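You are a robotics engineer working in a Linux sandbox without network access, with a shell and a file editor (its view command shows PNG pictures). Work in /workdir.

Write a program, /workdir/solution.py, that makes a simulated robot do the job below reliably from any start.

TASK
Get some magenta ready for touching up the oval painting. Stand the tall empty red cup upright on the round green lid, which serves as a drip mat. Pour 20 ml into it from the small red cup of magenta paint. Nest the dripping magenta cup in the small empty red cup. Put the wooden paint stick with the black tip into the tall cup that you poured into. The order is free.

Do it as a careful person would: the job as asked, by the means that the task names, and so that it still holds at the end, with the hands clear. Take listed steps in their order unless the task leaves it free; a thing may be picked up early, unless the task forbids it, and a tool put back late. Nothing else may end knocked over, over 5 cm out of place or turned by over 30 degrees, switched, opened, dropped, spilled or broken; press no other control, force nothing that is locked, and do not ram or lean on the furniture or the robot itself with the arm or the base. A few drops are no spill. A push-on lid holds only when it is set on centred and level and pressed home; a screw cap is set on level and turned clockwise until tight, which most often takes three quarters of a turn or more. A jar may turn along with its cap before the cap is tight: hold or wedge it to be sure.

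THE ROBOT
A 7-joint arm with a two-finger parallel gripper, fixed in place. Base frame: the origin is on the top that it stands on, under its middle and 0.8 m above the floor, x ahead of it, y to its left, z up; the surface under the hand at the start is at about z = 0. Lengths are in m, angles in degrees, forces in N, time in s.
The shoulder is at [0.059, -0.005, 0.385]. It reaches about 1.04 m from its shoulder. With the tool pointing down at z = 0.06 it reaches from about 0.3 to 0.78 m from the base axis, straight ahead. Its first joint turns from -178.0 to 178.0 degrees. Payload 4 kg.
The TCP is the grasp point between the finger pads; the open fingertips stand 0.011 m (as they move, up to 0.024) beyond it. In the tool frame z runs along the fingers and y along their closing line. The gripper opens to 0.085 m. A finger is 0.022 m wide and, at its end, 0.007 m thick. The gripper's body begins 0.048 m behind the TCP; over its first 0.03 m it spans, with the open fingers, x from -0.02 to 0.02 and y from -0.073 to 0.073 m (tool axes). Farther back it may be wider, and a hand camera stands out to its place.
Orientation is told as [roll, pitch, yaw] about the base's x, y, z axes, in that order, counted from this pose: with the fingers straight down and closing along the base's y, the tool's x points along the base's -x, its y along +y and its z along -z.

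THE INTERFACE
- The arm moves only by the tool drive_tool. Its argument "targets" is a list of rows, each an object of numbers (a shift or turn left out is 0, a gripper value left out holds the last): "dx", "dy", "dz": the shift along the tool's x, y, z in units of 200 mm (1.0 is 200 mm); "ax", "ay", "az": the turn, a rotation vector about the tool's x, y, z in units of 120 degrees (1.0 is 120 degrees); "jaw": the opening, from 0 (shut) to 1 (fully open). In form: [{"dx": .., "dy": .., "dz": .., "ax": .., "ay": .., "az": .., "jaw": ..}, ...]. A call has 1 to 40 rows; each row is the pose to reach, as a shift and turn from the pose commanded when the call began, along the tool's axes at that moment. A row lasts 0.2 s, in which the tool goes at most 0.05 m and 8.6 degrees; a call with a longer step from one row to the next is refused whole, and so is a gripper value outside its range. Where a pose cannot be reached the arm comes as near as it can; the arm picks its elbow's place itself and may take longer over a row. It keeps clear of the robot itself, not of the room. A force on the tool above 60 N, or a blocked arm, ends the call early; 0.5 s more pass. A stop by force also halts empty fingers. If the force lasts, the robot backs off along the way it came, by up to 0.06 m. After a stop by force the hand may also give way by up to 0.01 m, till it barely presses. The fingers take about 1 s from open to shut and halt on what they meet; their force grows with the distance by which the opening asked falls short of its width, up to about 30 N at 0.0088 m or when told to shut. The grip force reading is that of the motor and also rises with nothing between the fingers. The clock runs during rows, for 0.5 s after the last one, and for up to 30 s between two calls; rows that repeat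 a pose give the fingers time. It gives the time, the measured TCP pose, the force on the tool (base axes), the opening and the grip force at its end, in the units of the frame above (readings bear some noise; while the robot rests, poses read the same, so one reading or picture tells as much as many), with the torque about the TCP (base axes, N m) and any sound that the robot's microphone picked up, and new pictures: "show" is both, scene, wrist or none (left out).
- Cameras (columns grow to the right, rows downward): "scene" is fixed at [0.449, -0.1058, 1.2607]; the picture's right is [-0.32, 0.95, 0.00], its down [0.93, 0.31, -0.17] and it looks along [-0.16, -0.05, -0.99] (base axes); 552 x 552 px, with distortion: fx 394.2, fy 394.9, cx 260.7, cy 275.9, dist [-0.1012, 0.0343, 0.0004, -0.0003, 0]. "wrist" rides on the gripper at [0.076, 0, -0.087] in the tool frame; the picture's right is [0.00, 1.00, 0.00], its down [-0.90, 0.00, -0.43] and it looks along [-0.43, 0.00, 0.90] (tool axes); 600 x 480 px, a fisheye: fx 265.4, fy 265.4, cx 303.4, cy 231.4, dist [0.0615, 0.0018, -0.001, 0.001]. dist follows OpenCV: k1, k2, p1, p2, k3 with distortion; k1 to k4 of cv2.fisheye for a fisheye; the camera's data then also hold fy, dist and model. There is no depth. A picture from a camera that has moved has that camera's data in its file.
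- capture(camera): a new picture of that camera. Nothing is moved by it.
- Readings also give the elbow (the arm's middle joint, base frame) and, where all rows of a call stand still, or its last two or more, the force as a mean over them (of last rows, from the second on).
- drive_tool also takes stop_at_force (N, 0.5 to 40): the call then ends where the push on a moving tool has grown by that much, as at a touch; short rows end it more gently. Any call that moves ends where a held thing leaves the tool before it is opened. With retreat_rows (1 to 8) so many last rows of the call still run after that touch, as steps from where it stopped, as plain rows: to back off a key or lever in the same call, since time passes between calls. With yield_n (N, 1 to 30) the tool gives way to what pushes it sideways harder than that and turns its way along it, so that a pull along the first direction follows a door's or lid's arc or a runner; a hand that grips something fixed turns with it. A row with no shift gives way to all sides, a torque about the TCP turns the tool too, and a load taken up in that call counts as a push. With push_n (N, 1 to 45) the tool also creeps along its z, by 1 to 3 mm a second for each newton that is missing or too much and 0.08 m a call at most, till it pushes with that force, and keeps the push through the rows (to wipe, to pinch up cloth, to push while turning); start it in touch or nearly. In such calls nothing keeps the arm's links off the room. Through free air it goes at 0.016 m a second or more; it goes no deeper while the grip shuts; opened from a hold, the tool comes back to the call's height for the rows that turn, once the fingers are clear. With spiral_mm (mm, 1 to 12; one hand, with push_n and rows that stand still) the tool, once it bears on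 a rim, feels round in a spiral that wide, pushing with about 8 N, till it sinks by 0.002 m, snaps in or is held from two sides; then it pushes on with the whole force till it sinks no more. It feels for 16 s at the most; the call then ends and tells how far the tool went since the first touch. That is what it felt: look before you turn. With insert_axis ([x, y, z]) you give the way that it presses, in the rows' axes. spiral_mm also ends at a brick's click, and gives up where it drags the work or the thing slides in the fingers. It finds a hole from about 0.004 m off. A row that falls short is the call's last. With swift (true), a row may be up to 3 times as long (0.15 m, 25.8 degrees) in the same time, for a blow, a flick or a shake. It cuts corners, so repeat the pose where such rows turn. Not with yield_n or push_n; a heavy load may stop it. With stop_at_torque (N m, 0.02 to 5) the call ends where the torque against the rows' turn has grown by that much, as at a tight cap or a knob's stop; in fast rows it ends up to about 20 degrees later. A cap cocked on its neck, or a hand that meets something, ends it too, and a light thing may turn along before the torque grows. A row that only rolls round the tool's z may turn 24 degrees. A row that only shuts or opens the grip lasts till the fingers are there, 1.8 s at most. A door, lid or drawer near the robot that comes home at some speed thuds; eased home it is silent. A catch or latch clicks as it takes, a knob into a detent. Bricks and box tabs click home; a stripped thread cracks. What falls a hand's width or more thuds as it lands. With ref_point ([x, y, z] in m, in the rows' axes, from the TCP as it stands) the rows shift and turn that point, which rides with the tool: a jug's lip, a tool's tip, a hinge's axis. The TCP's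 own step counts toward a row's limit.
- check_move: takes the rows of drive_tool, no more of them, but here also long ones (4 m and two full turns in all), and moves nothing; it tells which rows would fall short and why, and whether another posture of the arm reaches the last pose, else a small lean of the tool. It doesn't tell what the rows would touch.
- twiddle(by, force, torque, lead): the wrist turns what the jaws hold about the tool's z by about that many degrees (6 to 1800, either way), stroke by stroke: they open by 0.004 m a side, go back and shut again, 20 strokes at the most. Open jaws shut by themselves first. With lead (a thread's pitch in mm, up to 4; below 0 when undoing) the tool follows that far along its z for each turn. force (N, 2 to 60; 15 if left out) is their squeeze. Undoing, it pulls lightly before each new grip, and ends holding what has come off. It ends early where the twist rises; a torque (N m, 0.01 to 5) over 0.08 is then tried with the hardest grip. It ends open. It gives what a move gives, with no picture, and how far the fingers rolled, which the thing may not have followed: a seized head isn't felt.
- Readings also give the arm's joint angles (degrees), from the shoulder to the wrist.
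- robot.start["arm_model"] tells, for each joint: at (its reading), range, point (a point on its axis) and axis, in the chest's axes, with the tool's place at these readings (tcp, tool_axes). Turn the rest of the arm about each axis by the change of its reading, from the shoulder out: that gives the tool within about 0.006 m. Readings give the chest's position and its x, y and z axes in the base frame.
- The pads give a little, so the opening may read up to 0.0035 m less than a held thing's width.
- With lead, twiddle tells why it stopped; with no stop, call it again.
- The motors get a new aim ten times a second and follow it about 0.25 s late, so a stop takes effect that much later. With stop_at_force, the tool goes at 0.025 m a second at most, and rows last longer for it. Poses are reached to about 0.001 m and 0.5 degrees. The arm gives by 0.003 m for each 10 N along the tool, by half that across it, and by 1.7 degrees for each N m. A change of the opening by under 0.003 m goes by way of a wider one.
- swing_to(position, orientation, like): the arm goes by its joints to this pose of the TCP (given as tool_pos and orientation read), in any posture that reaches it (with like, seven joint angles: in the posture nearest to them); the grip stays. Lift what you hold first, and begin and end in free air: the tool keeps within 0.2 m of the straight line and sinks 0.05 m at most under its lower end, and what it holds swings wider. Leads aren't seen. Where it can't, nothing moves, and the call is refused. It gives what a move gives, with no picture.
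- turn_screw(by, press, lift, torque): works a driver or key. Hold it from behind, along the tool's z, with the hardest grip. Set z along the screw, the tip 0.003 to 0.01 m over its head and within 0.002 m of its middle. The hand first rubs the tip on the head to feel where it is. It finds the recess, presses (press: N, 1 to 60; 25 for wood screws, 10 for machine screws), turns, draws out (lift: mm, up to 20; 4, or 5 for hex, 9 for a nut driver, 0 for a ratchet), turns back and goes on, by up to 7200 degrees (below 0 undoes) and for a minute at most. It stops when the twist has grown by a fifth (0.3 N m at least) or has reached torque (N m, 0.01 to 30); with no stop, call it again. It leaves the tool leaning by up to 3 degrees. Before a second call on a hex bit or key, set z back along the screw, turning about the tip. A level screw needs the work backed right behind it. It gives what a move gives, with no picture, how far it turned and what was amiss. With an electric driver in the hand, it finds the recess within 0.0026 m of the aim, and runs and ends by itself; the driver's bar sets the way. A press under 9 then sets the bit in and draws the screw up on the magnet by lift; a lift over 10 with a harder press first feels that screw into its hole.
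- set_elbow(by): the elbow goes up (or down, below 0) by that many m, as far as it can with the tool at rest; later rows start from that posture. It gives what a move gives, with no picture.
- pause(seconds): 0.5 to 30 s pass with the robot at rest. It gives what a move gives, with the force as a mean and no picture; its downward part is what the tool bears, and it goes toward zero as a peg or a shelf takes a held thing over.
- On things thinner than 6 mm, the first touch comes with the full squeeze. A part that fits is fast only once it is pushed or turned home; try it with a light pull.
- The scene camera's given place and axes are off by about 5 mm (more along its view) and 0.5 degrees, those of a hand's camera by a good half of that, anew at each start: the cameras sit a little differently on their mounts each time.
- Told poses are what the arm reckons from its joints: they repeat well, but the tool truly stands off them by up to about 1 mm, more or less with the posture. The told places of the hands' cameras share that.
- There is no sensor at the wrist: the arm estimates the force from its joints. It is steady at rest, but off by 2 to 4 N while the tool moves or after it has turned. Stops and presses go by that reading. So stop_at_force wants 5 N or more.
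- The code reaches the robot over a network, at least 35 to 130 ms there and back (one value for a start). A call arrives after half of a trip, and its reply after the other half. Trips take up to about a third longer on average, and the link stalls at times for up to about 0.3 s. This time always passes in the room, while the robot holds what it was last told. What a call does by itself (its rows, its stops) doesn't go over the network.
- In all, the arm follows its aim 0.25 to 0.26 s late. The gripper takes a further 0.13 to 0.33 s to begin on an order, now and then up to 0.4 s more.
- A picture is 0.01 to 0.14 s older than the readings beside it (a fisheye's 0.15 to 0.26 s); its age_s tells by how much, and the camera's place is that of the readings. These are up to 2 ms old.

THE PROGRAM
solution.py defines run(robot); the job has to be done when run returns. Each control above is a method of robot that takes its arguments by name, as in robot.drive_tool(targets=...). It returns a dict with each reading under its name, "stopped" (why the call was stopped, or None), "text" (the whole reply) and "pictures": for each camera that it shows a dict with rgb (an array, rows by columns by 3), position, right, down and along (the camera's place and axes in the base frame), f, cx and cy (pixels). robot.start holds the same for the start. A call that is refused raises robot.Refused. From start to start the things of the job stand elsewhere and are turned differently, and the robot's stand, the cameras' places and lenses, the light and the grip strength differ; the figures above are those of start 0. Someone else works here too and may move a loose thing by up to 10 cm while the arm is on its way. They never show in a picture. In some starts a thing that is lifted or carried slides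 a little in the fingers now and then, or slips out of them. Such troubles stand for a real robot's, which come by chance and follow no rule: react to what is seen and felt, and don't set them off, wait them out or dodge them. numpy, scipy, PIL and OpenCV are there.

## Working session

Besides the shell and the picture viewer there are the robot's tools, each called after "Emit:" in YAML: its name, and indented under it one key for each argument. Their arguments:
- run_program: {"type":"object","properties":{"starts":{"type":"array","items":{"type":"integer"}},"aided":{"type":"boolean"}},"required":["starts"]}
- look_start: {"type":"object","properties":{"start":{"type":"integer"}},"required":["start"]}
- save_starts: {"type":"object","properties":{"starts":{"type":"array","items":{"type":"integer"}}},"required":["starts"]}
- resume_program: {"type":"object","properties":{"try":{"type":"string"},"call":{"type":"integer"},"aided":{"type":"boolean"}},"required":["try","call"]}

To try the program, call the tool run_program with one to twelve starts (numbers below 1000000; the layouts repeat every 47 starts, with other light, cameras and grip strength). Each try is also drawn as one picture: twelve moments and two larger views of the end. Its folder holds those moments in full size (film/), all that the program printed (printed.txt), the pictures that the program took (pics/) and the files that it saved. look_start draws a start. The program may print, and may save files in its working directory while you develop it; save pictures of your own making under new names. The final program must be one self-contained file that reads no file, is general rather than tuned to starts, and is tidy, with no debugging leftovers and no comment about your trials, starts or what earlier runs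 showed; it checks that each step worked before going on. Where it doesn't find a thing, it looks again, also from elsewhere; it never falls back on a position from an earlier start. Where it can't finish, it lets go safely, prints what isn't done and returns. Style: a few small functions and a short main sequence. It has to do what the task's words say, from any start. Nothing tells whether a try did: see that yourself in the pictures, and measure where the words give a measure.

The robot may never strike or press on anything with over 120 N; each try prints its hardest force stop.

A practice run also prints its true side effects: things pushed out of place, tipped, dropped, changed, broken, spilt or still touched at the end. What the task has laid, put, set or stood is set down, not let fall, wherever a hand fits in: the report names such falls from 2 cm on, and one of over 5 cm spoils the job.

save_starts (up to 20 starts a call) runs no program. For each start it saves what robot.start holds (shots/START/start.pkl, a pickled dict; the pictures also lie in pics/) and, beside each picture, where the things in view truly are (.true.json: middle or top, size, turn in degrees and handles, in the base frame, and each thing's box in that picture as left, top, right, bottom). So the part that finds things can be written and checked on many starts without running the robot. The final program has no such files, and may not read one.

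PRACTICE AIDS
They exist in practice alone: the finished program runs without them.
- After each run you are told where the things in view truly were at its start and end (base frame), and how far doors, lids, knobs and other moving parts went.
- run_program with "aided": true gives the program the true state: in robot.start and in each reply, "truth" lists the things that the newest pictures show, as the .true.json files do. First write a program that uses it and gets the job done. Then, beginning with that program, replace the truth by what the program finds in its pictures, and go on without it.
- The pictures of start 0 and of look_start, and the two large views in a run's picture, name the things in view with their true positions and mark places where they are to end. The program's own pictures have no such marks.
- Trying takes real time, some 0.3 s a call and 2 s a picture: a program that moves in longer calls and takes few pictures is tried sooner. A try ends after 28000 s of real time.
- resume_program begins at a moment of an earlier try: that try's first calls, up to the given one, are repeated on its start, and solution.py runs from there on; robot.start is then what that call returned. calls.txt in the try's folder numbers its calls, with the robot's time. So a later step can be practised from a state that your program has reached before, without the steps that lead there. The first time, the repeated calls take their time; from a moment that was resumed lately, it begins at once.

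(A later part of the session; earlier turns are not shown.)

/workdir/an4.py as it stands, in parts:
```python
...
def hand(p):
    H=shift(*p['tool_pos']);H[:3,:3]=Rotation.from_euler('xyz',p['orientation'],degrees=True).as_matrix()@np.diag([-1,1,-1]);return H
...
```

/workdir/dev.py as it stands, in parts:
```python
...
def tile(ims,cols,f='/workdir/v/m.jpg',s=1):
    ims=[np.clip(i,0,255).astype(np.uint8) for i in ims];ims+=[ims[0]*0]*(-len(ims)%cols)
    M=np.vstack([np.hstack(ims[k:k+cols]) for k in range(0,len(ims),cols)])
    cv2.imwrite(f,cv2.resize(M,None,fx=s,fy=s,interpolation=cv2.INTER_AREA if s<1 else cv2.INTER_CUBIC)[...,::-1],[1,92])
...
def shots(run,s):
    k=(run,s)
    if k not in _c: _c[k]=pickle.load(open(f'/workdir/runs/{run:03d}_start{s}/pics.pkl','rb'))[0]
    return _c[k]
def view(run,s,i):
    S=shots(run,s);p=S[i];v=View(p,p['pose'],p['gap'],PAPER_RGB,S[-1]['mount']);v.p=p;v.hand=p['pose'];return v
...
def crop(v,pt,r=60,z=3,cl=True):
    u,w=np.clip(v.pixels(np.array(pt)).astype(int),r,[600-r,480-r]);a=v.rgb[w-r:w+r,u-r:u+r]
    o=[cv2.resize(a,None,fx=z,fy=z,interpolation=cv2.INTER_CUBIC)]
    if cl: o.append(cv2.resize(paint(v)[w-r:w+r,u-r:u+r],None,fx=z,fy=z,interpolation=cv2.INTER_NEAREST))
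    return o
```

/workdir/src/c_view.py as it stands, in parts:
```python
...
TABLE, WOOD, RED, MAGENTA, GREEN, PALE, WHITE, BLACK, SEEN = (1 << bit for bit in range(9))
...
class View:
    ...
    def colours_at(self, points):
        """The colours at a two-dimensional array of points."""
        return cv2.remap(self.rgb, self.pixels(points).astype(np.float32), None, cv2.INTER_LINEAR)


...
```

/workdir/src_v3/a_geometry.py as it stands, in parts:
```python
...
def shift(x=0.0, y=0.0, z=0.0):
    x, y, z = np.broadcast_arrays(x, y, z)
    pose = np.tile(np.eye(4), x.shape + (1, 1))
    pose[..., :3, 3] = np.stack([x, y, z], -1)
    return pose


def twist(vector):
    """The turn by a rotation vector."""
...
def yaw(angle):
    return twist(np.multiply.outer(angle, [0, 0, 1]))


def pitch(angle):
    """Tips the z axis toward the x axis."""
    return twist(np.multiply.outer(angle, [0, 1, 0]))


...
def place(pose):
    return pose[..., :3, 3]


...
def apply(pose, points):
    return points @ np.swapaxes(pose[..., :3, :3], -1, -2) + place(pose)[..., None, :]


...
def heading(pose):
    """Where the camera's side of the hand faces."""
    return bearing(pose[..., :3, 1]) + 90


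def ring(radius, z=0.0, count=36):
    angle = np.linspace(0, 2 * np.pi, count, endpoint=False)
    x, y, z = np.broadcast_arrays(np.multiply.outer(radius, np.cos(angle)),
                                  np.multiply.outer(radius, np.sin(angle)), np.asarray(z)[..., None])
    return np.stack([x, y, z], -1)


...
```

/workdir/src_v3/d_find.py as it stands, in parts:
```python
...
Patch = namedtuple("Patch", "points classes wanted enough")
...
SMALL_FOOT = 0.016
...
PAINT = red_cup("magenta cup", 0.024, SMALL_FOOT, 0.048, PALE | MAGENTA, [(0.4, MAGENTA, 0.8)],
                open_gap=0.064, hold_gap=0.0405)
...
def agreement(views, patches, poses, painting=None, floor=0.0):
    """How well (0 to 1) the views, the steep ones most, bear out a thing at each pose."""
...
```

```bash
cd /workdir && sed -n 1,200p runs/041_start84/calls.txt | cut -c1-140 | sed -n 45,80p; echo; cat runs/041_start26/calls.txt | cut -c1-140 | sed -n 60,110p
```

```text
45 89.3 s drive_tool
46 91.6 s drive_tool
47 94.8 s drive_tool
48 97.1 s drive_tool
49 99.1 s drive_tool
50 100.6 s pause
51 100.7 s check_move
52 106.0 s drive_tool
53 106.0 s capture
54 106.1 s check_move
55 108.6 s drive_tool
56 108.7 s capture
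57 114.3 s swing_to
58 114.3 s check_move
59 118.7 s drive_tool
60 118.8 s capture
61 118.8 s check_move
62 121.2 s drive_tool
63 121.2 s capture
64 121.3 s check_move
65 123.3 s drive_tool
66 123.3 s capture
67 126.3 s drive_tool
68 127.8 s pause
69 128.1 s check_move
70 130.5 s drive_tool
71 130.5 s capture
72 132.1 s drive_tool
73 135.1 s drive_tool
74 136.2 s drive_tool
75 137.8 s pause
76 140.3 s drive_tool
77 140.4 s capture
78 142.2 s check_move
79 148.2 s drive_tool
80 154.1 s drive_tool

60 108.0 s drive_tool
61 109.6 s pause
62 112.2 s drive_tool
63 112.3 s capture
64 113.4 s check_move
65 113.9 s check_move
66 114.4 s check_move
67 114.7 s check_move
68 115.1 s check_move
69 115.5 s check_move
70 115.9 s check_move
71 116.2 s check_move
72 116.8 s check_move
73 117.1 s check_move
74 117.5 s check_move
75 117.8 s check_move
76 119.1 s drive_tool
77 124.1 s drive_tool
78 125.3 s drive_tool
79 126.9 s pause
80 129.3 s drive_tool
81 131.9 s drive_tool
82 133.4 s drive_tool
83 135.0 s pause
84 140.1 s swing_to
85 140.2 s check_move
86 140.3 s check_move
87 145.8 s drive_tool
88 145.9 s capture
89 146.0 s check_move
90 146.1 s check_move
91 148.3 s drive_tool
92 148.4 s capture
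93 152.2 s swing_to
94 152.3 s check_move
95 155.9 s drive_tool
96 159.6 s drive_tool
97 159.7 s capture
98 159.8 s check_move
99 162.2 s drive_tool
100 162.3 s capture
101 162.5 s check_move
102 164.5 s drive_tool
103 164.7 s capture
104 168.2 s swing_to
105 172.1 s drive_tool
106 173.7 s pause
107 174.2 s check_move
108 178.6 s drive_tool
109 178.7 s capture
110 180.4 s drive_tool
```

```bash
cd /workdir
cat t16.py; for s in 8 88 61 63; do echo -- $s; grep -E 'magenta|volume|tipped' runs/041_start$s/log.txt | grep -v MOVED | sed 's/array//g; s/  */ /g' | cut -c1-150; done
```

```text
exec(open('dev.py').read())
import re
def near_arc(v,g):
    sides=v.hand@inv(g)@yaw(heading(g)+np.linspace(-40,40,21))
    off=np.arange(-.015,.015,.0002)
    pts=place(sides[:,None]@shift(PAINT.radius+off,0,PAINT.height))
    b=v.colours_at(pts)[...,2]
    d=ndimage.gaussian_filter1d(np.log(b+20),3,axis=1,order=1)
    k=off[d.argmin(axis=1)]
    return np.median(k)*1e3, np.percentile(k,[25,75])*1e3, off[d.mean(0).argmin()]*1e3
for f in sorted(glob.glob('runs/04[01]_*/pics.pkl')):
    r,s=map(int,re.findall(r'(\d+)_start(\d+)',f)[0])
    S=shots(r,s); g=None; o=[]
    for i,p in enumerate(S):
        if p['held']!='magenta cup': g=None; continue
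        if g is None: g=p['grip']; o.append('| lean %d'%round(np.degrees(np.arctan2((yaw(-heading(g))@g)[0,2],-g[2,2]))))
        v=view(r,s,i); m=near_arc(v,g); P=v.hand@inv(g); t=p['truth']['cup of magenta paint']
        o.append('%d:%.1f/%.1f(%d)'%(i,m[0],m[2],t['tilt']-round(np.degrees(np.arccos(min(P[2,2],1))))))
    print(r,s,*o)
-- 8
 42.5 search magenta cup pic 9 0.80 (([ 0.5, -0.7, 0. ]), 0)
 151.9 search magenta cup pic 23 0.79 (([ 1.1, -1.3, 0. ]), 0)
 161.6 confirm magenta cup pic 24 True 0.85 (([ 0.9, -2.3, 0. ]), 0)
 169.8 took magenta cup 0.0448 19.4 real 40s
 172.4 hold magenta cup pic 25 gap 0.0448 score 0.52 -> 0.49 [-0.2 -0.9 -0.1] [ 0. 0.8 -0. ] err (([ 1.1, -1.3, -0.1]), 0) 
 180.3 hold magenta cup pic 26 gap 0.0448 score 0.38 -> 0.40 [-3.5 -0.5 -6.6] [-0. -0.3 0. ] err (([ 1.6, -0.7, -0.7]), 0) 
 199.8 tipped 60
 211.6 hold magenta cup pic 28 gap 0.0448 score 0.30 -> 0.33 [-5.5 -0.5 -9.5] [-0. -0.5 0. ] err (([ 1.7, -0.4, -0.7]), 0) 
 211.6 volume pic 28 18.971881492910367
 215.5 hold magenta cup pic 29 gap 0.0448 score 0.61 -> 0.58 [ 0.7 -1.6 2.8] [-0. 0.7 -0. ] err (([ 1.2, 0.1, -0.5]), 0) 
 228.3 confirm magenta cup pic 30 True 0.72 (([ 0.6, -0.3, -2. ]), 0)
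-- 88
 43.0 search magenta cup pic 9 0.77 (([-1.2, 0.4, 0. ]), 0)
 160.1 search magenta cup pic 23 0.85 (([-0.2, 0.4, 0. ]), 0)
 169.8 confirm magenta cup pic 24 True 0.70 (([1.7, 0.1, 0. ]), 0)
 177.9 took magenta cup 0.0435 12.8 real 43s
 180.6 hold magenta cup pic 25 gap 0.0432 score 0.33 -> 0.37 [ 2.3 -1.1 1.8] [-0. 1.7 -0. ] err (([ 0.1, 0.7, -0.1]), 0) 
 191.7 hold magenta cup pic 26 gap 0.0432 score 0.28 -> 0.32 [ 0.4 -2.3 -1.4] [-0. 1.7 -0. ] err (([1.9, 1.8, 1. ]), 4) 
 211.2 tipped 62
 223.2 hold magenta cup pic 28 gap 0.0432 score 0.27 -> 0.21 [ 0.1 -2. -1.3] [ 0. 0.9 -0. ] err (([1. , 0.7, 0.1]), 4) 
 223.2 volume pic 28 20.747232393960466
 228.5 hold magenta cup pic 29 gap 0.0432 score 0.19 -> 0.11 [-4.9 -1.6 -7.9] [-0. 0.2 0. ] err (([0.9, 1.6, 0.6]), 4) 
 241.4 confirm magenta cup pic 30 True 0.70 (([-0.4, -0.6, -1. ]), 2)
-- 61
 41.8 search magenta cup pic 9 0.71 (([ 1.1, -2. , 0. ]), 0)
 156.8 search magenta cup pic 23 0.82 (([ 1.4, -0.8, 0. ]), 0)
 166.1 confirm magenta cup pic 24 True 0.85 (([ 1.6, -2. , 0. ]), 0)
 173.6 took magenta cup 0.0449 9.3 real 37s
 176.2 hold magenta cup pic 25 gap 0.0449 score 0.63 -> 0.55 [-0.2 0.3 0.3] [ 0. 1. -0.] err (([ 2.1, -2.2, -0.5]), 1) 
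 183.8 hold magenta cup pic 26 gap 0.0449 score 0.57 -> 0.56 [ 0.7 -1.4 2.1] [0. 1.9 0. ] err (([-0.8, -2.4, 0. ]), 0) 
 203.2 tipped 60
 215.0 hold magenta cup pic 28 gap 0.0449 score 0.53 -> 0.49 [ 0.6 -1.5 2.5] [-0. 1.4 -0. ] err (([-1.4, -2.3, -0.6]), 1) 
 215.0 volume pic 28 20.138100188832535
 225.5 hold magenta cup pic 29 gap 0.0449 score 0.37 -> 0.39 [-0.9 -0. -1.1] [-0. 0.7 -0. ] err (([ 2. , -0.7, -0.2]), 0) 
 238.1 confirm magenta cup pic 30 True 0.75 (([ 0.6, -1.2, -2. ]), 0)
-- 63
 43.6 search magenta cup pic 9 0.73 (([-4.3, 2.1, 0. ]), 0)
 215.3 search magenta cup pic 35 0.89 (([-2.7, 1.2, 0. ]), 0)
 224.0 confirm magenta cup pic 36 True 0.86 (([-0.9, 0.5, 0. ]), 0)
 231.6 took magenta cup 0.0456 10.2 real 40s
 234.2 hold magenta cup pic 37 gap 0.0456 score 0.20 -> 0.92 [-0.9 -0.2 -3.5] [-0. 14.1 0. ] err (([-8.1, 2. , -2.5]), 0) SLID
 245.7 hold magenta cup pic 38 gap 0.0456 score 0.40 -> 0.35 [ 1. -0.2 -6.3] [-0. 8. -0.] err (([-5.8, -1.4, -4.1]), 14) 
 264.5 tipped 46
 275.7 hold magenta cup pic 40 gap 0.0456 score 0.31 -> 0.34 [ 1.2 -1.5 -6.9] [-0. 9.3 0. ] err (([-6.3, -0.7, -4.9]), 14) 
 275.7 volume pic 40 4.743037210035455
 284.9 hold magenta cup pic 41 gap 0.0456 score 0.79 -> 0.75 [ 0.2 -0.1 -1.8] [ 0. 2.8 -0. ] err (([-2. , 6.8, -4.3]), 14) 
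 297.1 hold magenta cup pic 42 gap 0.0456 score 0.52 -> 0.68 [ -1.2 0.4 -12.5] [0. 4.3 0. ] err (([ -2.5, 14.2, -19.4]), 25) SLID
 300.9 hold magenta cup pic 43 gap 0.0456 score 0.83 -> 0.77 [ 0.2 0.2 -0.9] [-0. 1. -0.] err (([ -2.5, 13. , -20.1]), 29) 
 315.5 hold magenta cup pic 44 gap 0.0456 score 0.22 -> 0.53 [-2. 1.3 10.9] [-0. 14.7 0. ] err (([ -5. , 31.8, -13. ]), 49) SLID
 319.3 hold magenta cup pic 45 gap 0.0456 score 0.44 -> 0.46 [ 4.2 -0.5 -3.7] [ 0. 14. -0.] err (([ -4.3, 27. , -20.4]), 63) 
```

```bash
cd /workdir && grep -v MOVED runs/041_start10/log.txt | sed 's/array//g; s/  */ /g' | cut -c1-170 | tail -32
```

```text
 317.1 search paint stick pic 36 0.73 (([-0.1, -1.4, -1. ]), 0)
 320.9 unwind
 327.6 approach #0/3 cost 0.90 swivel -45 tilt -15 q [ 80 48 -3 102 -13 41 -33] 
 327.6 confirm paint stick pic 37 True 0.96 (([ 0.3, -0.9, -1. ]), 0)
 334.2 stop: stopped in row 9: the force on the tool changed by as much as was aske [0.0518, 0.4019, 0.0254]
 337.0 took paint stick 0.0184 10.6 real 32s
 339.6 hold paint stick pic 38 gap 0.0184 score 0.66 -> 0.72 [17.9 -0.9 -0. ] [-0. -2.3 0.5] err (([-1. , -0.5, -1.2]), 1) 
 339.6 approach TROUBLE the hand has no clear way there
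 353.4 released
 362.0 unwind
 368.6 search paint stick pic 40 0.73 (([-0.7, -1.6, -1. ]), 0)
 372.1 unwind
 379.2 approach #0/4 cost 0.88 swivel -45 tilt -15 q [ 80 48 -3 103 -12 41 -33] 
 379.2 confirm paint stick pic 41 True 0.93 (([-0.1, -0.7, -1. ]), 0)
 386.1 stop: stopped in row 10: the force on the tool changed by as much as was ask [0.0527, 0.402, 0.0254]
 389.4 took paint stick 0.018 10.7 real 33s
 392.0 hold paint stick pic 42 gap 0.018 score 0.68 -> 0.71 [20.4 -0.4 0. ] [-0. -2. 0.3] err (([ 0.5, -0.6, -1. ]), 0) 
 392.0 approach TROUBLE the hand has no clear way there
 406.2 released
 414.9 unwind
 421.6 search paint stick pic 44 0.75 (([ 0.3, -0.9, -1. ]), 0)
 425.1 unwind
 432.4 approach #0/4 cost 0.85 swivel -45 tilt -15 q [ 80 48 -3 102 -12 41 -34] 
 432.4 confirm paint stick pic 45 True 0.95 (([ 0.5, -1. , -1. ]), 0)
 439.1 stop: stopped in row 9: the force on the tool changed by as much as was aske [0.0517, 0.4002, 0.0252]
 442.3 took paint stick 0.0184 10.9 real 28s
 444.9 hold paint stick pic 46 gap 0.0184 score 0.67 -> 0.72 [25.7 -1. 0. ] [ 0. -2.7 1.2] err (([ 0.1, -0.5, -0.8]), 1) 
 444.9 approach TROUBLE the hand has no clear way there
 458.9 released
 467.4 unwind
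 471.8 unwind
 471.8 real 1635s
```

```bash
cd /workdir && cat > t17.py <<'E'
exec(open('dev.py').read())
ims=[]
for r,s,idx in [(41,8,[25,26,28]),(41,88,[25,26,28]),(41,63,[37,38,40])]:
    for i in idx:
        v=view(r,s,i); c=place(v.hand@inv(v.p['grip'])@shift(z=.04))
        ims+=crop(v,c,r=80,z=2,cl=False)
tile(ims,3)
E
python3 t17.py
```

```text
(no output)
```

View /workdir/v/m.jpg

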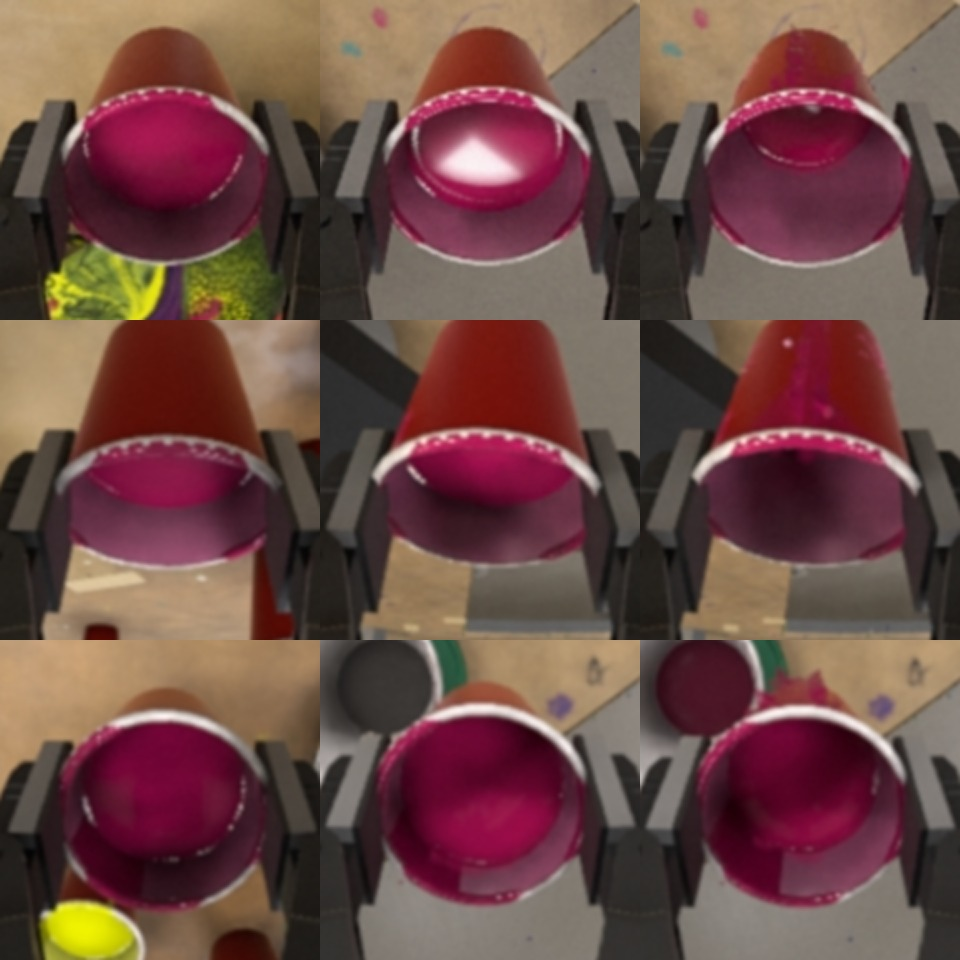

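```bash
cd /workdir && cat > t18.py <<'E'
exec(open('dev.py').read())
import re
BAND=ring(PAINT.radius+np.arange(-.005,.0041,.0005),PAINT.height,72)
def looks(v,poses):
    pts=apply(poses,BAND.reshape(-1,3))
    b=np.log(v.colours_at(pts)[...,1]+20).reshape(len(poses),*BAND.shape[:2])
    d=np.diff(b,axis=1)
    d/=np.sqrt((d**2).sum(1,keepdims=True)+.02)
    return d
for f in sorted(glob.glob('runs/04[01]_*/pics.pkl')):
    r,s=map(int,re.findall(r'(\d+)_start(\d+)',f)[0])
    S=shots(r,s); g=None; o=[]
    for i,p in enumerate(S):
        if p['held']!='magenta cup': g=None; continue
        v=view(r,s,i)
        if g is None:
            g=p['grip']; o.append('\n   | lean %d'%round(np.degrees(np.arctan2((yaw(-heading(g))@g)[0,2],-g[2,2]))))
            ref=looks(v,(v.hand@inv(g))[None])[0]; t0=p['truth']['cup of magenta paint']; c0=apply(inv(v.hand),np.array([t0['centre']]))[0]
            continue
        th,sl,sx=np.mgrid[-30:31:2,-.004:.0161:.001,-.002:.0021:.001].reshape(3,-1)
        piv=shift(*place(g))@yaw(heading(g))
        ch=piv@shift(sx,0,-sl)@pitch(th)@inv(piv)
        sc=(looks(v,v.hand@inv(g)@ch)*ref).sum((1,2))/(ref**2).sum()
        k=sc.argmax(); P=v.hand@inv(g); t=p['truth']['cup of magenta paint']
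        near=(abs(th)<=4)&(abs(sl)<=.002)
        c=apply(inv(v.hand),np.array([t['centre']]))[0]
        o.append('%d: %+.0f,%.0f,%.0f sc %.2f/%.2f (true %d, %.0f);'%(i,th[k],sl[k]*1e3,sx[k]*1e3,sc[k],sc[near].max(),t['tilt']-round(np.degrees(np.arccos(min(P[2,2],1)))),1e3*norm(c-c0)))
    print(r,s,*o)
E
python3 t18.py
```

```text
40 10 
   | lean 20 27: +0,0,0 sc 0.85/0.85 (true -1, 0); 28: +0,1,0 sc 0.83/0.83 (true 1, 1); 
   | lean 20 35: -2,0,0 sc 0.80/0.80 (true 0, 1); 
   | lean 20 42: +0,0,0 sc 0.89/0.89 (true -1, 1);
40 26
40 3 
   | lean 20 32: +8,4,-1 sc 0.61/0.60 (true 0, 1); 33: +4,3,-1 sc 0.65/0.63 (true 0, 1); 34: +4,2,0 sc 0.65/0.65 (true 0, 1); 35: +0,3,-1 sc 0.69/0.68 (true 4, 1); 36: -2,1,0 sc 0.77/0.77 (true 4, 2); 37: -6,0,0 sc 0.73/0.72 (true 6, 3); 38: -4,1,0 sc 0.76/0.76 (true 7, 2);
40 35 
   | lean 20 29: +0,0,0 sc 0.87/0.87 (true 0, 1); 30: +2,1,0 sc 0.83/0.83 (true 0, 1); 31: -2,0,-1 sc 0.72/0.72 (true 4, 2); 32: +0,2,-2 sc 0.70/0.70 (true 4, 3); 33: -4,-1,-2 sc 0.64/0.64 (true 4, 4);
40 38
40 8 
   | lean 20 26: +18,8,-1 sc 0.38/0.31 (true 5, 2); 27: -30,3,-2 sc 0.25/0.19 (true 11, 4); 28: +24,2,2 sc 0.25/0.20 (true 11, 3); 29: +22,2,2 sc 0.26/0.20 (true 11, 3); 30: +18,2,1 sc 0.35/0.30 (true 11, 4); 31: -16,14,0 sc 0.24/0.14 (true 14, 5); 32: -14,15,0 sc 0.24/0.13 (true 14, 5); 33: -20,16,1 sc 0.20/0.16 (true 15, 5); 34: +24,-2,1 sc 0.23/0.21 (true 16, 7); 35: +22,-2,1 sc 0.25/0.23 (true 16, 6);
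41 10 
   | lean -20 30: +0,0,-1 sc 0.90/0.90 (true 0, 1); 31: +0,0,1 sc 0.73/0.73 (true 0, 1); 32: +0,1,-2 sc 0.88/0.88 (true 0, 1); 33: +0,0,0 sc 0.82/0.82 (true 0, 1);
41 26
41 38 
   | lean 0 27: +0,-1,1 sc 0.75/0.75 (true 0, 1); 28: +0,0,0 sc 0.63/0.63 (true 0, 1); 29: +0,0,0 sc 0.75/0.75 (true 1, 1); 30: +0,1,-1 sc 0.64/0.64 (true 0, 1);
41 60 
   | lean 0 26: +2,0,0 sc 0.58/0.58 (true 0, 1); 27: +2,1,-1 sc 0.71/0.71 (true 0, 1); 28: +0,0,0 sc 0.69/0.69 (true 0, 1); 29: +0,0,0 sc 0.78/0.78 (true 0, 0);
41 61 
   | lean -10 26: +0,-2,2 sc 0.40/0.40 (true 0, 1); 27: +0,-2,2 sc 0.41/0.41 (true -1, 1); 28: -2,-3,2 sc 0.52/0.51 (true 1, 1); 29: +0,0,0 sc 0.74/0.74 (true 0, 1);
41 63 
   | lean 10 38: +0,0,0 sc 0.84/0.84 (true 0, 2); 39: -2,-1,1 sc 0.75/0.75 (true -1, 1); 40: +0,0,0 sc 0.82/0.82 (true 0, 1); 41: +2,0,0 sc 0.64/0.64 (true 0, 1); 42: -10,-1,0 sc 0.67/0.55 (true 11, 5); 43: -10,-1,0 sc 0.72/0.58 (true 11, 5); 44: -30,-1,-1 sc 0.55/0.15 (true 31, 13); 45: -30,-1,-1 sc 0.48/0.18 (true 30, 12);
41 68 
   | lean -10 26: +0,0,0 sc 0.82/0.82 (true 0, 1); 27: +0,-1,1 sc 0.74/0.74 (true 0, 1); 28: +0,0,0 sc 0.84/0.84 (true 0, 1); 29: +0,0,0 sc 0.82/0.82 (true 0, 2);
41 79 
   | lean -20 26: +0,-1,2 sc 0.38/0.38 (true 0, 1); 27: +2,1,-2 sc 0.44/0.44 (true 0, 2); 28: +2,2,-2 sc 0.30/0.30 (true 0, 2); 29: +0,0,0 sc 0.91/0.91 (true 0, 1);
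41 8 
   | lean 0 26: +0,0,0 sc 0.74/0.74 (true 0, 1); 27: +2,1,-1 sc 0.64/0.64 (true 0, 1); 28: -2,-2,1 sc 0.77/0.77 (true -1, 1); 29: +0,-1,0 sc 0.69/0.69 (true 0, 1);
41 83 
   | lean 0 26: +0,0,0 sc 0.84/0.84 (true 0, 1); 27: +2,1,-1 sc 0.61/0.61 (true -1, 1); 28: +0,0,0 sc 0.77/0.77 (true 0, 1); 29: +0,1,-1 sc 0.58/0.58 (true 0, 1);
41 84 
   | lean 0 41: +0,0,1 sc 0.55/0.55 (true 0, 0); 42: +0,-1,1 sc 0.66/0.66 (true 0, 0); 43: +0,0,1 sc 0.64/0.64 (true 0, 1); 44: -2,-1,1 sc 0.76/0.76 (true 0, 1);
41 88 
   | lean -20 26: +0,0,2 sc 0.45/0.45 (true 4, 2); 27: +0,0,2 sc 0.41/0.41 (true 1, 2); 28: +0,1,0 sc 0.44/0.44 (true 4, 1); 29: +0,1,2 sc 0.38/0.38 (true 4, 1);
```

```bash
cd /workdir && cat > t19.py <<'E'
exec(open('dev.py').read())
import re
off_=np.arange(-.005,.0041,.0005)
BAND=np.concatenate([ring(PAINT.radius+off_,PAINT.height,48), ring(SMALL_FOOT+1.5*off_,0,96)[:,np.arange(-8,9)]],axis=1)
def looks(v,poses):
    pts=apply(poses,BAND.reshape(-1,3))
    b=np.log(v.colours_at(pts)[...,1]+20).reshape(len(poses),*BAND.shape[:2])
    d=np.diff(b,axis=1)
    d/=np.sqrt((d**2).sum(1,keepdims=True)+.02)
    return d
def cem(fn,pose,spread):
    random = np.random.default_rng(0)
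    middle, scatter = np.zeros(6), np.diag(np.square(spread))
    for _ in range(8):
        trials = random.multivariate_normal(middle, scatter, 15 * np.count_nonzero(spread) ** 2)
        scores = fn(pose @ shift(*trials.T[:3]) @ twist(trials[:, 3:]))
        best = trials[np.argsort(scores)[-len(trials) // 7:]]
        middle, scatter = best.mean(axis=0), 0.15 * scatter + np.cov(best.T)
    pose = pose @ shift(*middle[:3]) @ twist(middle[3:])
    return middle, fn(pose[None])[0]
for f in sorted(glob.glob('runs/04[01]_*/pics.pkl')):
    r,s=map(int,re.findall(r'(\d+)_start(\d+)',f)[0])
    S=shots(r,s); g=None; o=[]
    for i,p in enumerate(S):
        if p['held']!='magenta cup': g=None; continue
        v=view(r,s,i)
        if g is None:
            g=p['grip']; g=yaw(-heading(g))@g; o.append('\n   | lean %d'%round(np.degrees(np.arctan2(g[0,2],-g[2,2]))))
            ref=looks(v,(v.hand@inv(g))[None])[0]; t0=p['truth']['cup of magenta paint']; c0=apply(inv(v.hand),np.array([t0['centre']]))[0]
            continue
        piv=shift(*place(g))
        fn=lambda P:(looks(v,P@inv(piv))*ref).sum((1,2))/(ref**2).sum()
        t1=time.time()
        m0,s0=cem(fn,v.hand@inv(g)@piv,[.001,.001,.001,1,1,0])
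        m1,s1=cem(fn,v.hand@inv(g)@piv,[.002,.001,.006,3,10,0])
        P=v.hand@inv(g); t=p['truth']['cup of magenta paint']
        c=apply(inv(v.hand),np.array([t['centre']]))[0]
        o.append('\n      %d: z%+.1f r%+.0f p%+.0f %.2f | z%+.1f r%+.0f p%+.0f %.2f (true %d, %.0f) %.1fs'%(i,m0[2]*1e3,m0[3],m0[4],s0,m1[2]*1e3,m1[3],m1[4],s1,t['tilt']-round(np.degrees(np.arccos(min(P[2,2],1)))),1e3*norm(c-c0),time.time()-t1))
    print(r,s,*o)
E
python3 t19.py
```

```text
40 10 
   | lean 20 
      27: z-0.2 r-1 p+0 0.90 | z-0.1 r-1 p+0 0.90 (true -1, 0) 1.4s 
      28: z-0.7 r-1 p+0 0.91 | z-0.7 r-1 p+0 0.91 (true 1, 1) 1.2s 
   | lean 20 
      35: z-0.1 r-0 p-0 0.89 | z-0.1 r-0 p-0 0.89 (true 0, 1) 1.3s 
   | lean 20 
      42: z-0.5 r-0 p+0 0.93 | z-0.5 r-0 p+0 0.93 (true -1, 1) 1.9s
40 26
40 3 
   | lean 20 
      32: z+0.3 r-0 p+0 0.86 | z+0.3 r-0 p+0 0.86 (true 0, 1) 1.2s 
      33: z+0.1 r+1 p-0 0.83 | z+0.1 r+1 p+0 0.83 (true 0, 1) 1.1s 
      34: z-0.2 r+1 p+0 0.83 | z-0.2 r+1 p-0 0.83 (true 0, 1) 1.1s 
      35: z-1.5 r+2 p+0 0.83 | z-1.5 r+2 p+0 0.83 (true 4, 1) 1.3s 
      36: z-1.2 r+2 p+0 0.81 | z-1.3 r+2 p+0 0.81 (true 4, 2) 1.3s 
      37: z-2.1 r+2 p+0 0.77 | z-2.1 r+3 p+0 0.77 (true 6, 3) 1.1s 
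      38: z-2.3 r+2 p+1 0.76 | z-2.5 r+3 p+1 0.76 (true 7, 2) 1.1s
40 35 
   | lean 20 
      29: z-0.5 r-0 p+0 0.92 | z-0.5 r-0 p+0 0.92 (true 0, 1) 1.1s 
      30: z-0.7 r-1 p+0 0.87 | z-0.7 r-0 p+0 0.87 (true 0, 1) 1.4s 
      31: z-2.0 r+1 p+1 0.78 | z-2.1 r+1 p+1 0.78 (true 4, 2) 1.2s 
      32: z-2.0 r+1 p+1 0.78 | z-2.2 r+1 p+1 0.78 (true 4, 3) 1.3s 
      33: z-1.7 r+1 p+1 0.73 | z-1.7 r+1 p+1 0.72 (true 4, 4) 1.3s
40 38
40 8 
   | lean 20 
      26: z-1.0 r+1 p+1 0.77 | z-0.9 r+3 p+1 0.77 (true 5, 2) 1.5s 
      27: z-2.8 r+2 p-1 0.34 | z+0.8 r+3 p-9 0.40 (true 11, 4) 1.1s 
      28: z-2.3 r+2 p-1 0.36 | z+3.2 r+6 p-4 0.35 (true 11, 3) 1.1s 
      29: z-2.6 r+2 p-1 0.35 | z+2.0 r+5 p-9 0.42 (true 11, 3) 1.2s 
      30: z-2.7 r+0 p-1 0.28 | z-1.4 r+2 p-10 0.43 (true 11, 4) 1.3s 
      31: z-1.2 r+3 p+0 0.40 | z-1.3 r+2 p+0 0.39 (true 14, 5) 1.3s 
      32: z-1.4 r+0 p+0 0.37 | z-1.3 r+5 p-1 0.34 (true 14, 5) 1.3s 
      33: z-1.0 r-0 p-1 0.31 | z-6.4 r+5 p-3 0.33 (true 15, 5) 1.2s 
      34: z+0.1 r-1 p+0 0.33 | z-10.4 r+4 p-2 0.33 (true 16, 7) 1.3s 
      35: z+0.2 r+4 p+2 0.34 | z-9.7 r+4 p-2 0.30 (true 16, 6) 1.2s
41 10 
   | lean -20 
      30: z-0.2 r+0 p+0 0.93 | z-0.2 r+0 p+0 0.93 (true 0, 1) 1.4s 
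      31: z-0.9 r-0 p+1 0.55 | z-1.6 r-0 p+5 0.50 (true 0, 1) 1.9s 
      32: z-0.5 r+0 p-0 0.89 | z-0.5 r+0 p-0 0.89 (true 0, 1) 1.4s 
      33: z-0.1 r-0 p+0 0.90 | z-0.2 r-0 p+0 0.90 (true 0, 1) 1.2s
41 26
41 38 
   | lean 0 
      27: z+0.0 r+0 p+0 0.90 | z+0.0 r+0 p+0 0.90 (true 0, 1) 1.4s 
      28: z+0.4 r+0 p-0 0.76 | z+0.4 r+1 p+0 0.76 (true 0, 1) 1.2s 
      29: z+0.3 r+0 p+0 0.87 | z+0.3 r-0 p+0 0.87 (true 1, 1) 1.4s 
      30: z+0.2 r-0 p-0 0.75 | z+0.3 r+0 p-0 0.75 (true 0, 1) 1.4s
41 60 
   | lean 0 
      26: z+0.6 r-0 p-0 0.75 | z+0.6 r-0 p-0 0.75 (true 0, 1) 1.3s 
      27: z+0.4 r+0 p-0 0.80 | z+0.4 r+0 p-0 0.80 (true 0, 1) 1.3s 
      28: z+0.2 r-0 p-0 0.80 | z+0.2 r-0 p-0 0.80 (true 0, 1) 0.9s 
      29: z+0.1 r-0 p-0 0.89 | z+0.0 r-0 p-0 0.88 (true 0, 0) 1.3s
41 61 
   | lean -10 
      26: z+0.0 r+0 p+0 0.80 | z+0.0 r+0 p+0 0.80 (true 0, 1) 1.6s 
      27: z+0.4 r+0 p+0 0.84 | z+0.5 r+0 p+0 0.84 (true -1, 1) 1.2s 
      28: z+0.2 r+0 p-0 0.90 | z+0.3 r+1 p-0 0.90 (true 1, 1) 1.1s 
      29: z+0.1 r+0 p-0 0.89 | z+0.1 r+0 p-0 0.89 (true 0, 1) 1.6s
41 63 
   | lean 10 
      38: z+0.5 r+0 p-0 0.89 | z+0.5 r-0 p-0 0.89 (true 0, 2) 2.3s 
      39: z+0.2 r+0 p+0 0.84 | z+0.2 r+0 p+0 0.84 (true -1, 1) 1.1s 
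      40: z+0.6 r+0 p-1 0.86 | z+0.6 r+0 p-1 0.86 (true 0, 1) 1.1s 
      41: z+0.5 r-1 p-0 0.87 | z+0.5 r-1 p-0 0.87 (true 0, 1) 1.1s 
      42: z+1.6 r-1 p+1 0.63 | z+0.7 r-1 p-1 0.51 (true 11, 5) 0.9s 
      43: z+1.9 r+0 p+1 0.65 | z+1.5 r-1 p+1 0.64 (true 11, 5) 1.0s 
      44: z+3.1 r-4 p+9 0.34 | z+2.4 r+2 p-7 0.09 (true 31, 13) 1.0s 
      45: z+0.6 r-5 p+1 0.19 | z+2.5 r+0 p+10 0.32 (true 30, 12) 1.1s
41 68 
   | lean -10 
      26: z+0.2 r-0 p-0 0.93 | z+0.2 r-0 p-0 0.93 (true 0, 1) 1.1s 
      27: z+0.4 r+0 p-0 0.82 | z+0.3 r+0 p-0 0.82 (true 0, 1) 1.4s 
      28: z-0.1 r-0 p-0 0.91 | z-0.1 r-0 p-0 0.91 (true 0, 1) 0.9s 
      29: z+0.0 r-0 p-0 0.85 | z+0.0 r-0 p-0 0.85 (true 0, 2) 1.0s
41 79 
   | lean -20 
      26: z+0.1 r-0 p+0 0.87 | z+0.1 r-1 p+0 0.87 (true 0, 1) 1.1s 
      27: z+0.4 r-0 p+0 0.80 | z+0.5 r-0 p+0 0.80 (true 0, 2) 1.5s 
      28: z-0.0 r-0 p+0 0.86 | z-0.1 r-0 p+0 0.86 (true 0, 2) 1.1s 
      29: z+0.2 r-0 p-0 0.93 | z+0.2 r-0 p-0 0.93 (true 0, 1) 1.1s
41 8 
   | lean 0 
      26: z-0.1 r+0 p-0 0.88 | z-0.1 r-0 p-0 0.88 (true 0, 1) 1.5s 
      27: z+0.6 r+0 p-0 0.82 | z+0.5 r+0 p-0 0.82 (true 0, 1) 1.4s 
      28: z+0.3 r-0 p-0 0.88 | z+0.3 r-0 p-0 0.88 (true -1, 1) 1.2s 
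      29: z+0.4 r+0 p-0 0.85 | z+0.4 r+0 p-0 0.85 (true 0, 1) 1.0s
41 83 
   | lean 0 
      26: z+0.0 r+0 p-0 0.89 | z+0.0 r+0 p-0 0.88 (true 0, 1) 1.3s 
      27: z-0.0 r+0 p-0 0.73 | z-0.0 r+0 p-0 0.73 (true -1, 1) 1.3s 
      28: z+0.1 r-0 p-0 0.81 | z+0.1 r-0 p-0 0.81 (true 0, 1) 1.2s 
      29: z-0.6 r-0 p-0 0.79 | z-0.6 r-0 p-0 0.79 (true 0, 1) 1.4s
41 84 
   | lean 0 
      41: z+0.0 r-0 p+0 0.85 | z+0.0 r-0 p+0 0.85 (true 0, 0) 1.4s 
      42: z+0.4 r-0 p+0 0.84 | z+0.4 r-0 p+0 0.84 (true 0, 0) 1.0s 
      43: z-0.4 r-0 p-0 0.82 | z-0.4 r-0 p-0 0.82 (true 0, 1) 1.1s 
      44: z-1.0 r-2 p+1 0.65 | z-0.9 r-3 p+1 0.65 (true 0, 1) 1.3s
41 88 
   | lean -20 
      26: z-1.0 r-3 p+1 0.88 | z-0.9 r-4 p+1 0.89 (true 4, 2) 1.7s 
      27: z-1.4 r-3 p+1 0.78 | z-1.5 r-4 p+2 0.79 (true 1, 2) 1.6s 
      28: z-1.0 r-3 p+1 0.87 | z-0.9 r-4 p+1 0.88 (true 4, 1) 1.5s 
      29: z-1.5 r-3 p+1 0.88 | z-1.5 r-4 p+1 0.90 (true 4, 1) 1.3s
```

```bash
cd /workdir && python3 - <<'E'
s=open('t19.py').read()
a=s.index("        m0,s0=cem"); b=s.index("        P=v.hand@inv(g); t=")
s=s[:a]+'''        sp=[.001,.001,.001,1.5,1,0]
        P0=v.hand@inv(g)@piv
        m0,s0=cem(fn,P0,sp)
        P1=P0@shift(0,m0[1],0)
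        th,sl=np.mgrid[-32:33:2,-.004:.0161:.001].reshape(2,-1)
        k=fn(P1@shift(0,0,-sl)@pitch(th)).argmax()
        m1,s1=cem(fn,P1@shift(0,0,-sl[k])@pitch(th[k]),sp)
        m1[2]-=sl[k];m1[4]+=th[k]
'''+s[b:]
s=s.replace("        o.append('\\n      %d","        if abs(m1[4])>3 or s0<.75 or abs(m1[2])>.003: o.append('\\n      %d")
open('t19b.py','w').write(s)
open('t19c.py','w').write(s.replace("BAND=np.concatenate([ring(PAINT.radius+off_,PAINT.height,48), ring(SMALL_FOOT+1.5*off_,0,96)[:,np.arange(-8,9)]],axis=1)","BAND=ring(PAINT.radius+off_,PAINT.height,60)"))
E
(python3 t19b.py > o1.txt &  python3 t19c.py > o2.txt; wait); echo with foot; grep -v '^ *| lean' o1.txt | grep -B1 '^  ' | grep -v '^--'; echo no foot;  grep -v '^ *| lean' o2.txt | grep -B1 '^  '| grep -v '^--'
```

```text
with foot
40 35 
      33: z-1.8 r+1 p+1 0.73 | z-1.2 r-0 p+2 0.71 (true 4, 4) 2.2s
40 8 
      27: z-2.8 r+2 p-1 0.34 | z-1.8 r-6 p+14 0.48 (true 11, 4) 1.8s 
      28: z-2.3 r+2 p-1 0.36 | z-0.9 r-1 p+13 0.51 (true 11, 3) 1.7s 
      29: z-2.6 r+2 p-1 0.35 | z-1.3 r-0 p+14 0.50 (true 11, 3) 2.2s 
      30: z-2.7 r+1 p-1 0.28 | z-1.5 r-3 p+13 0.46 (true 11, 4) 1.6s 
      31: z-1.2 r+3 p+0 0.40 | z+1.3 r-1 p+20 0.45 (true 14, 5) 1.8s 
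      32: z-1.2 r+4 p+1 0.38 | z+1.1 r-1 p+20 0.43 (true 14, 5) 2.0s 
      33: z-1.2 r+3 p+1 0.31 | z-3.9 r+3 p+18 0.42 (true 15, 5) 2.3s 
      34: z+0.1 r-1 p+0 0.33 | z+0.9 r-3 p+22 0.41 (true 16, 7) 2.2s 
      35: z+0.2 r+4 p+2 0.34 | z+0.2 r+4 p+2 0.34 (true 16, 6) 1.7s
41 10 
      31: z-0.9 r-0 p+1 0.55 | z+1.1 r+2 p+6 0.55 (true 0, 1) 1.9s
41 63 
      42: z+1.6 r-1 p+1 0.63 | z+0.8 r-0 p-11 0.67 (true 11, 5) 1.1s 
      43: z+1.8 r+0 p+1 0.65 | z+0.6 r-0 p-10 0.69 (true 11, 5) 1.5s 
      44: z+0.5 r-4 p+3 0.17 | z+1.9 r+2 p-30 0.61 (true 31, 13) 1.6s 
      45: z+0.5 r-5 p+1 0.19 | z+1.8 r+3 p-30 0.56 (true 30, 12) 1.1s
41 83 
      27: z-0.0 r+0 p-0 0.73 | z-0.0 r+0 p-0 0.73 (true -1, 1) 1.9s
41 84 
      44: z-1.0 r-3 p+1 0.65 | z-1.0 r-2 p+1 0.65 (true 0, 1) 2.1s
no foot
40 3 
      35: z-0.4 r+2 p-3 0.84 | z-0.2 r+2 p-3 0.84 (true 4, 1) 1.4s 
      37: z-0.6 r+3 p-4 0.77 | z-0.3 r+3 p-4 0.78 (true 6, 3) 1.3s 
      38: z-0.9 r+2 p-3 0.77 | z-0.3 r+4 p-5 0.80 (true 7, 2) 3.3s
40 35 
      31: z-0.7 r+2 p-2 0.78 | z-7.5 r-6 p+33 0.61 (true 4, 2) 1.9s 
      32: z-0.7 r+3 p-2 0.77 | z-7.4 r-7 p+34 0.61 (true 4, 3) 1.3s 
      33: z-0.3 r+3 p-3 0.72 | z-5.4 r-4 p+36 0.52 (true 4, 4) 1.4s
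40 8 
      27: z+0.5 r+7 p-1 0.39 | z-1.8 r-5 p+11 0.41 (true 11, 4) 1.3s 
      28: z+0.9 r+7 p-0 0.41 | z-0.6 r+4 p+13 0.45 (true 11, 3) 1.9s 
      29: z+2.0 r+9 p-1 0.43 | z-1.4 r-3 p+16 0.44 (true 11, 3) 2.0s 
      30: z-1.8 r+3 p-3 0.43 | z-1.0 r+7 p+15 0.37 (true 11, 4) 1.5s 
      31: z-1.3 r+1 p-2 0.33 | z+1.2 r-8 p+15 0.43 (true 14, 5) 1.5s 
      32: z-1.0 r+1 p-2 0.32 | z+0.9 r-8 p+16 0.39 (true 14, 5) 1.9s 
      33: z-1.3 r-1 p-4 0.23 | z-0.9 r+4 p+11 0.33 (true 15, 5) 1.6s 
      34: z+0.2 r-0 p-1 0.26 | z+3.2 r+8 p+13 0.34 (true 16, 7) 1.9s 
      35: z-0.1 r+1 p-0 0.26 | z+2.0 r+6 p+13 0.33 (true 16, 6) 2.0s
41 38 
      28: z+0.3 r+1 p+0 0.67 | z+0.3 r+1 p+0 0.67 (true 0, 1) 1.3s
41 60 
      26: z+0.6 r-1 p-0 0.69 | z+0.6 r-1 p-0 0.69 (true 0, 1) 1.9s
41 61 
      26: z-0.2 r+0 p+0 0.72 | z-0.2 r+0 p+0 0.72 (true 0, 1) 3.2s
41 63 
      42: z-0.9 r+0 p-4 0.63 | z+0.9 r-0 p-10 0.81 (true 11, 5) 1.7s 
      43: z-1.7 r-0 p-5 0.65 | z+0.7 r-0 p-10 0.81 (true 11, 5) 1.6s 
      44: z-6.4 r+7 p-2 0.29 | z+2.0 r+2 p-30 0.70 (true 31, 13) 1.7s 
      45: z+1.2 r-6 p-0 0.26 | z+2.1 r+3 p-30 0.65 (true 30, 12) 1.2s
41 79 
      27: z+0.4 r-1 p+0 0.75 | z+0.4 r-1 p+0 0.75 (true 0, 2) 1.3s
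41 83 
      27: z-0.3 r+1 p+0 0.67 | z-0.3 r+1 p+0 0.67 (true -1, 1) 1.2s
```

```bash
cd /workdir && cat t15.py; ls runs | grep -E '^04[2-6]'; cat p_h.py | head -70
```

```text
exec(open('dev.py').read())
A=np.arange(-21,22,3)
print('          ',A)
for s in (8,10,38,60,61,68,83,84,88):
    S=shots(41,s); g=None
    for i,p in enumerate(S):
        if p['held']!='paint stick': g=None; continue
        if g is None: g=p['grip']
        v=view(41,s,i)
        T=shift(-.11,0,.001)@pitch(A)@shift(.11,0,-.001)
        sc=agreement([v],STICK.outline,v.hand@inv(g)@T)
        t=p['truth'].get('paint stick'); P=v.hand@inv(g)
        e=apply(inv(P),np.array([t['centre']]))[0]*1e3 if t else 0
        print('%3d %2d %3d %d'%(s,i,round(np.degrees(np.arctan2(g[0,2],-g[2,2]))),g[1,1]>0),(sc*100).astype(int),np.round(e))
042_start103
042_start197
042_start32
042_start38
042_start385
042_start60
042_start61
042_start68
042_start8
042_start83
042_start88
042_start9
043_start103
043_start32
043_start38
043_start385
043_start60
043_start61
043_start8
043_start83
043_start9
044_start103
044_start38
044_start61
044_start8
044_start83
044_start9
045_start103
045_start38
045_start61
045_start83
045_start9
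046_start103
046_start150
046_start244
046_start291
046_start338
046_start38
046_start56
046_start83
046_start9

# ---- probe: light squeeze
def run(robot):
    arm = Arm(robot)
    out = open('log.txt', 'w')
    def truth(r):
        t = [t for t in r.get('truth') or [] if t['name'] == 'paint stick']
        return t[0] if t else None
    def spose(t): return shift(*t['centre'][:2]) @ yaw(t['yaw'] + 90) @ shift(-(STICK_TIP + STICK_END) / 2)
    t = truth(robot.start)
    arm.unwind()
    first = True; H = spose(t); hist = []
    for tilt, gap, x in [(45, .017, -.11), (20, .017, -.11), (45, .0162, -.11), (20, .0162, -.11), (30, .0166, -.07)] * 2:
        try:
            S = spose(t)
            def grip(turn): return shift(x) @ yaw(turn) @ fingertip(tilt if turn == 0 else -tilt)
            def tour(G): return [shift(z=0.06) @ H @ G, shift(z=0.04) @ H @ yaw(25) @ pitch(35) @ G, shift(0, 0.03, 0.05) @ H @ yaw(-25) @ pitch(50) @ G, shift(z=0.06) @ H @ G]
            turn = min((0, 180), key=lambda u: strain(np.array([backed(S @ grip(u)), S @ grip(u), *tour(grip(u))])))
            goal = S @ grip(turn)
            arm.set_gap(0.032)
            way = arc(arm.pose, backed(goal), 0.3) if first else [backed(goal, 0.06)]
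            if not arm.can_follow([*way, goal, *tour(grip(turn))]):
                print(tilt, gap, 'skip', file=out, flush=True); continue
            arm.follow(way, 0.8)
            first = False
            reach_in(arm, [backed(goal, 0.045), goal], True)
            arm.note(robot.drive_tool(targets=arm.rows(np.array([shift(z=-0.001) @ arm.pose] * 2))))
            arm.set_gap(gap)
            hist = ['%.1f/%.1f' % (arm.gap * 1e3, arm.reply['gripper_force'])]
            t0 = arm.reply['t']; G = inv(S) @ arm.pose
            try:
                arm.follow([shift(z=0.02) @ arm.pose], 0.25)
                for n in range(2):
                    for p in tour(G): arm.follow([p], 0.55)
                    a = truth(robot.capture(camera='wrist'))
                    hist.append('[%.1f/%.0f t%s]' % (arm.gap * 1e3, arm.reply['gripper_force'], a and min(a['tilt'], 180 - a['tilt'])))
                arm.follow([shift(z=0.004) @ H @ G], 0.3)
            except Lost: hist.append('LOST')
            print(tilt, gap, turn, 't %.0f' % (arm.reply['t'] - t0), *hist, file=out, flush=True)
            arm.set_gap(0.032)
            arm.follow([backed(arm.pose, 0.05)], 0.5)
            if hist[-1] == 'LOST':
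                first = True
                arm.follow([within_reach(shift(z=0.3 - arm.pose[2, 3]) @ arm.pose)])
                t = truth(robot.capture(camera='wrist')) or truth(robot.capture(camera='scene'))
                if not t or t['centre'][2] > 0.003: return
                arm.unwind()
            else: t = truth(robot.capture(camera='wrist')) or t
        except Trouble as e:
            print(tilt, gap, 'trouble', e, *hist, file=out, flush=True)
            return
```

```bash
cd /workdir && cat > t20.py <<'E'
exec(open('dev.py').read())
A=np.arange(-30,31,1.)
def block(a,b): return np.mgrid[a:b:5j,-.004:.004:3j,.002:.002:1j].reshape(3,-1).T
PAT=[Patch(block(-.007,.004),BLACK,True,.9),Patch(block(-.028,-.016),WOOD|PALE,True,.9)]
ims=[]
for s in (8,10,38,60,61,68,83,84,88):
    S=shots(41,s); g=None
    for i,p in enumerate(S):
        if p['held']!='paint stick': g=None; continue
        if g is None: g=p['grip']
        v=view(41,s,i)
        T=shift(-.11,0,.001)@pitch(A)@shift(.11,0,-.001)
        sc=agreement([v],PAT,v.hand@inv(g)@T)
        t=p['truth'].get('paint stick'); P=v.hand@inv(g)
        e=apply(inv(P),np.array([t['centre']]))[0]*1e3 if t else 0
        good=A[sc>.9*sc.max()]
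        print('%3d %2d %3d %d'%(s,i,round(np.degrees(np.arctan2(g[0,2],-g[2,2]))),g[1,1]>0),'max %.2f'%sc.max(),good.min(),good.max(),np.round(e),'tilt',t and t['tilt'], 'nom %.0f'%np.degrees(np.arccos(P[2,2])))
        ims.append(np.vstack(crop(v,place(P@shift(-.03)),r=50,z=1.6)))
tile(ims[:36],9)
E
python3 t20.py
```

```text
Traceback (most recent call last):
  File "/workdir/t20.py", line 17, in <module>
    print('%3d %2d %3d %d'%(s,i,round(np.degrees(np.arctan2(g[0,2],-g[2,2]))),g[1,1]>0),'max %.2f'%sc.max(),good.min(),good.max(),np.round(e),'tilt',t and t['tilt'], 'nom %.0f'%np.degrees(np.arccos(P[2,2])))
                                                                                                            ~~~~~~~~^^
ValueError: zero-size array to reduction operation minimum which has no identity
```

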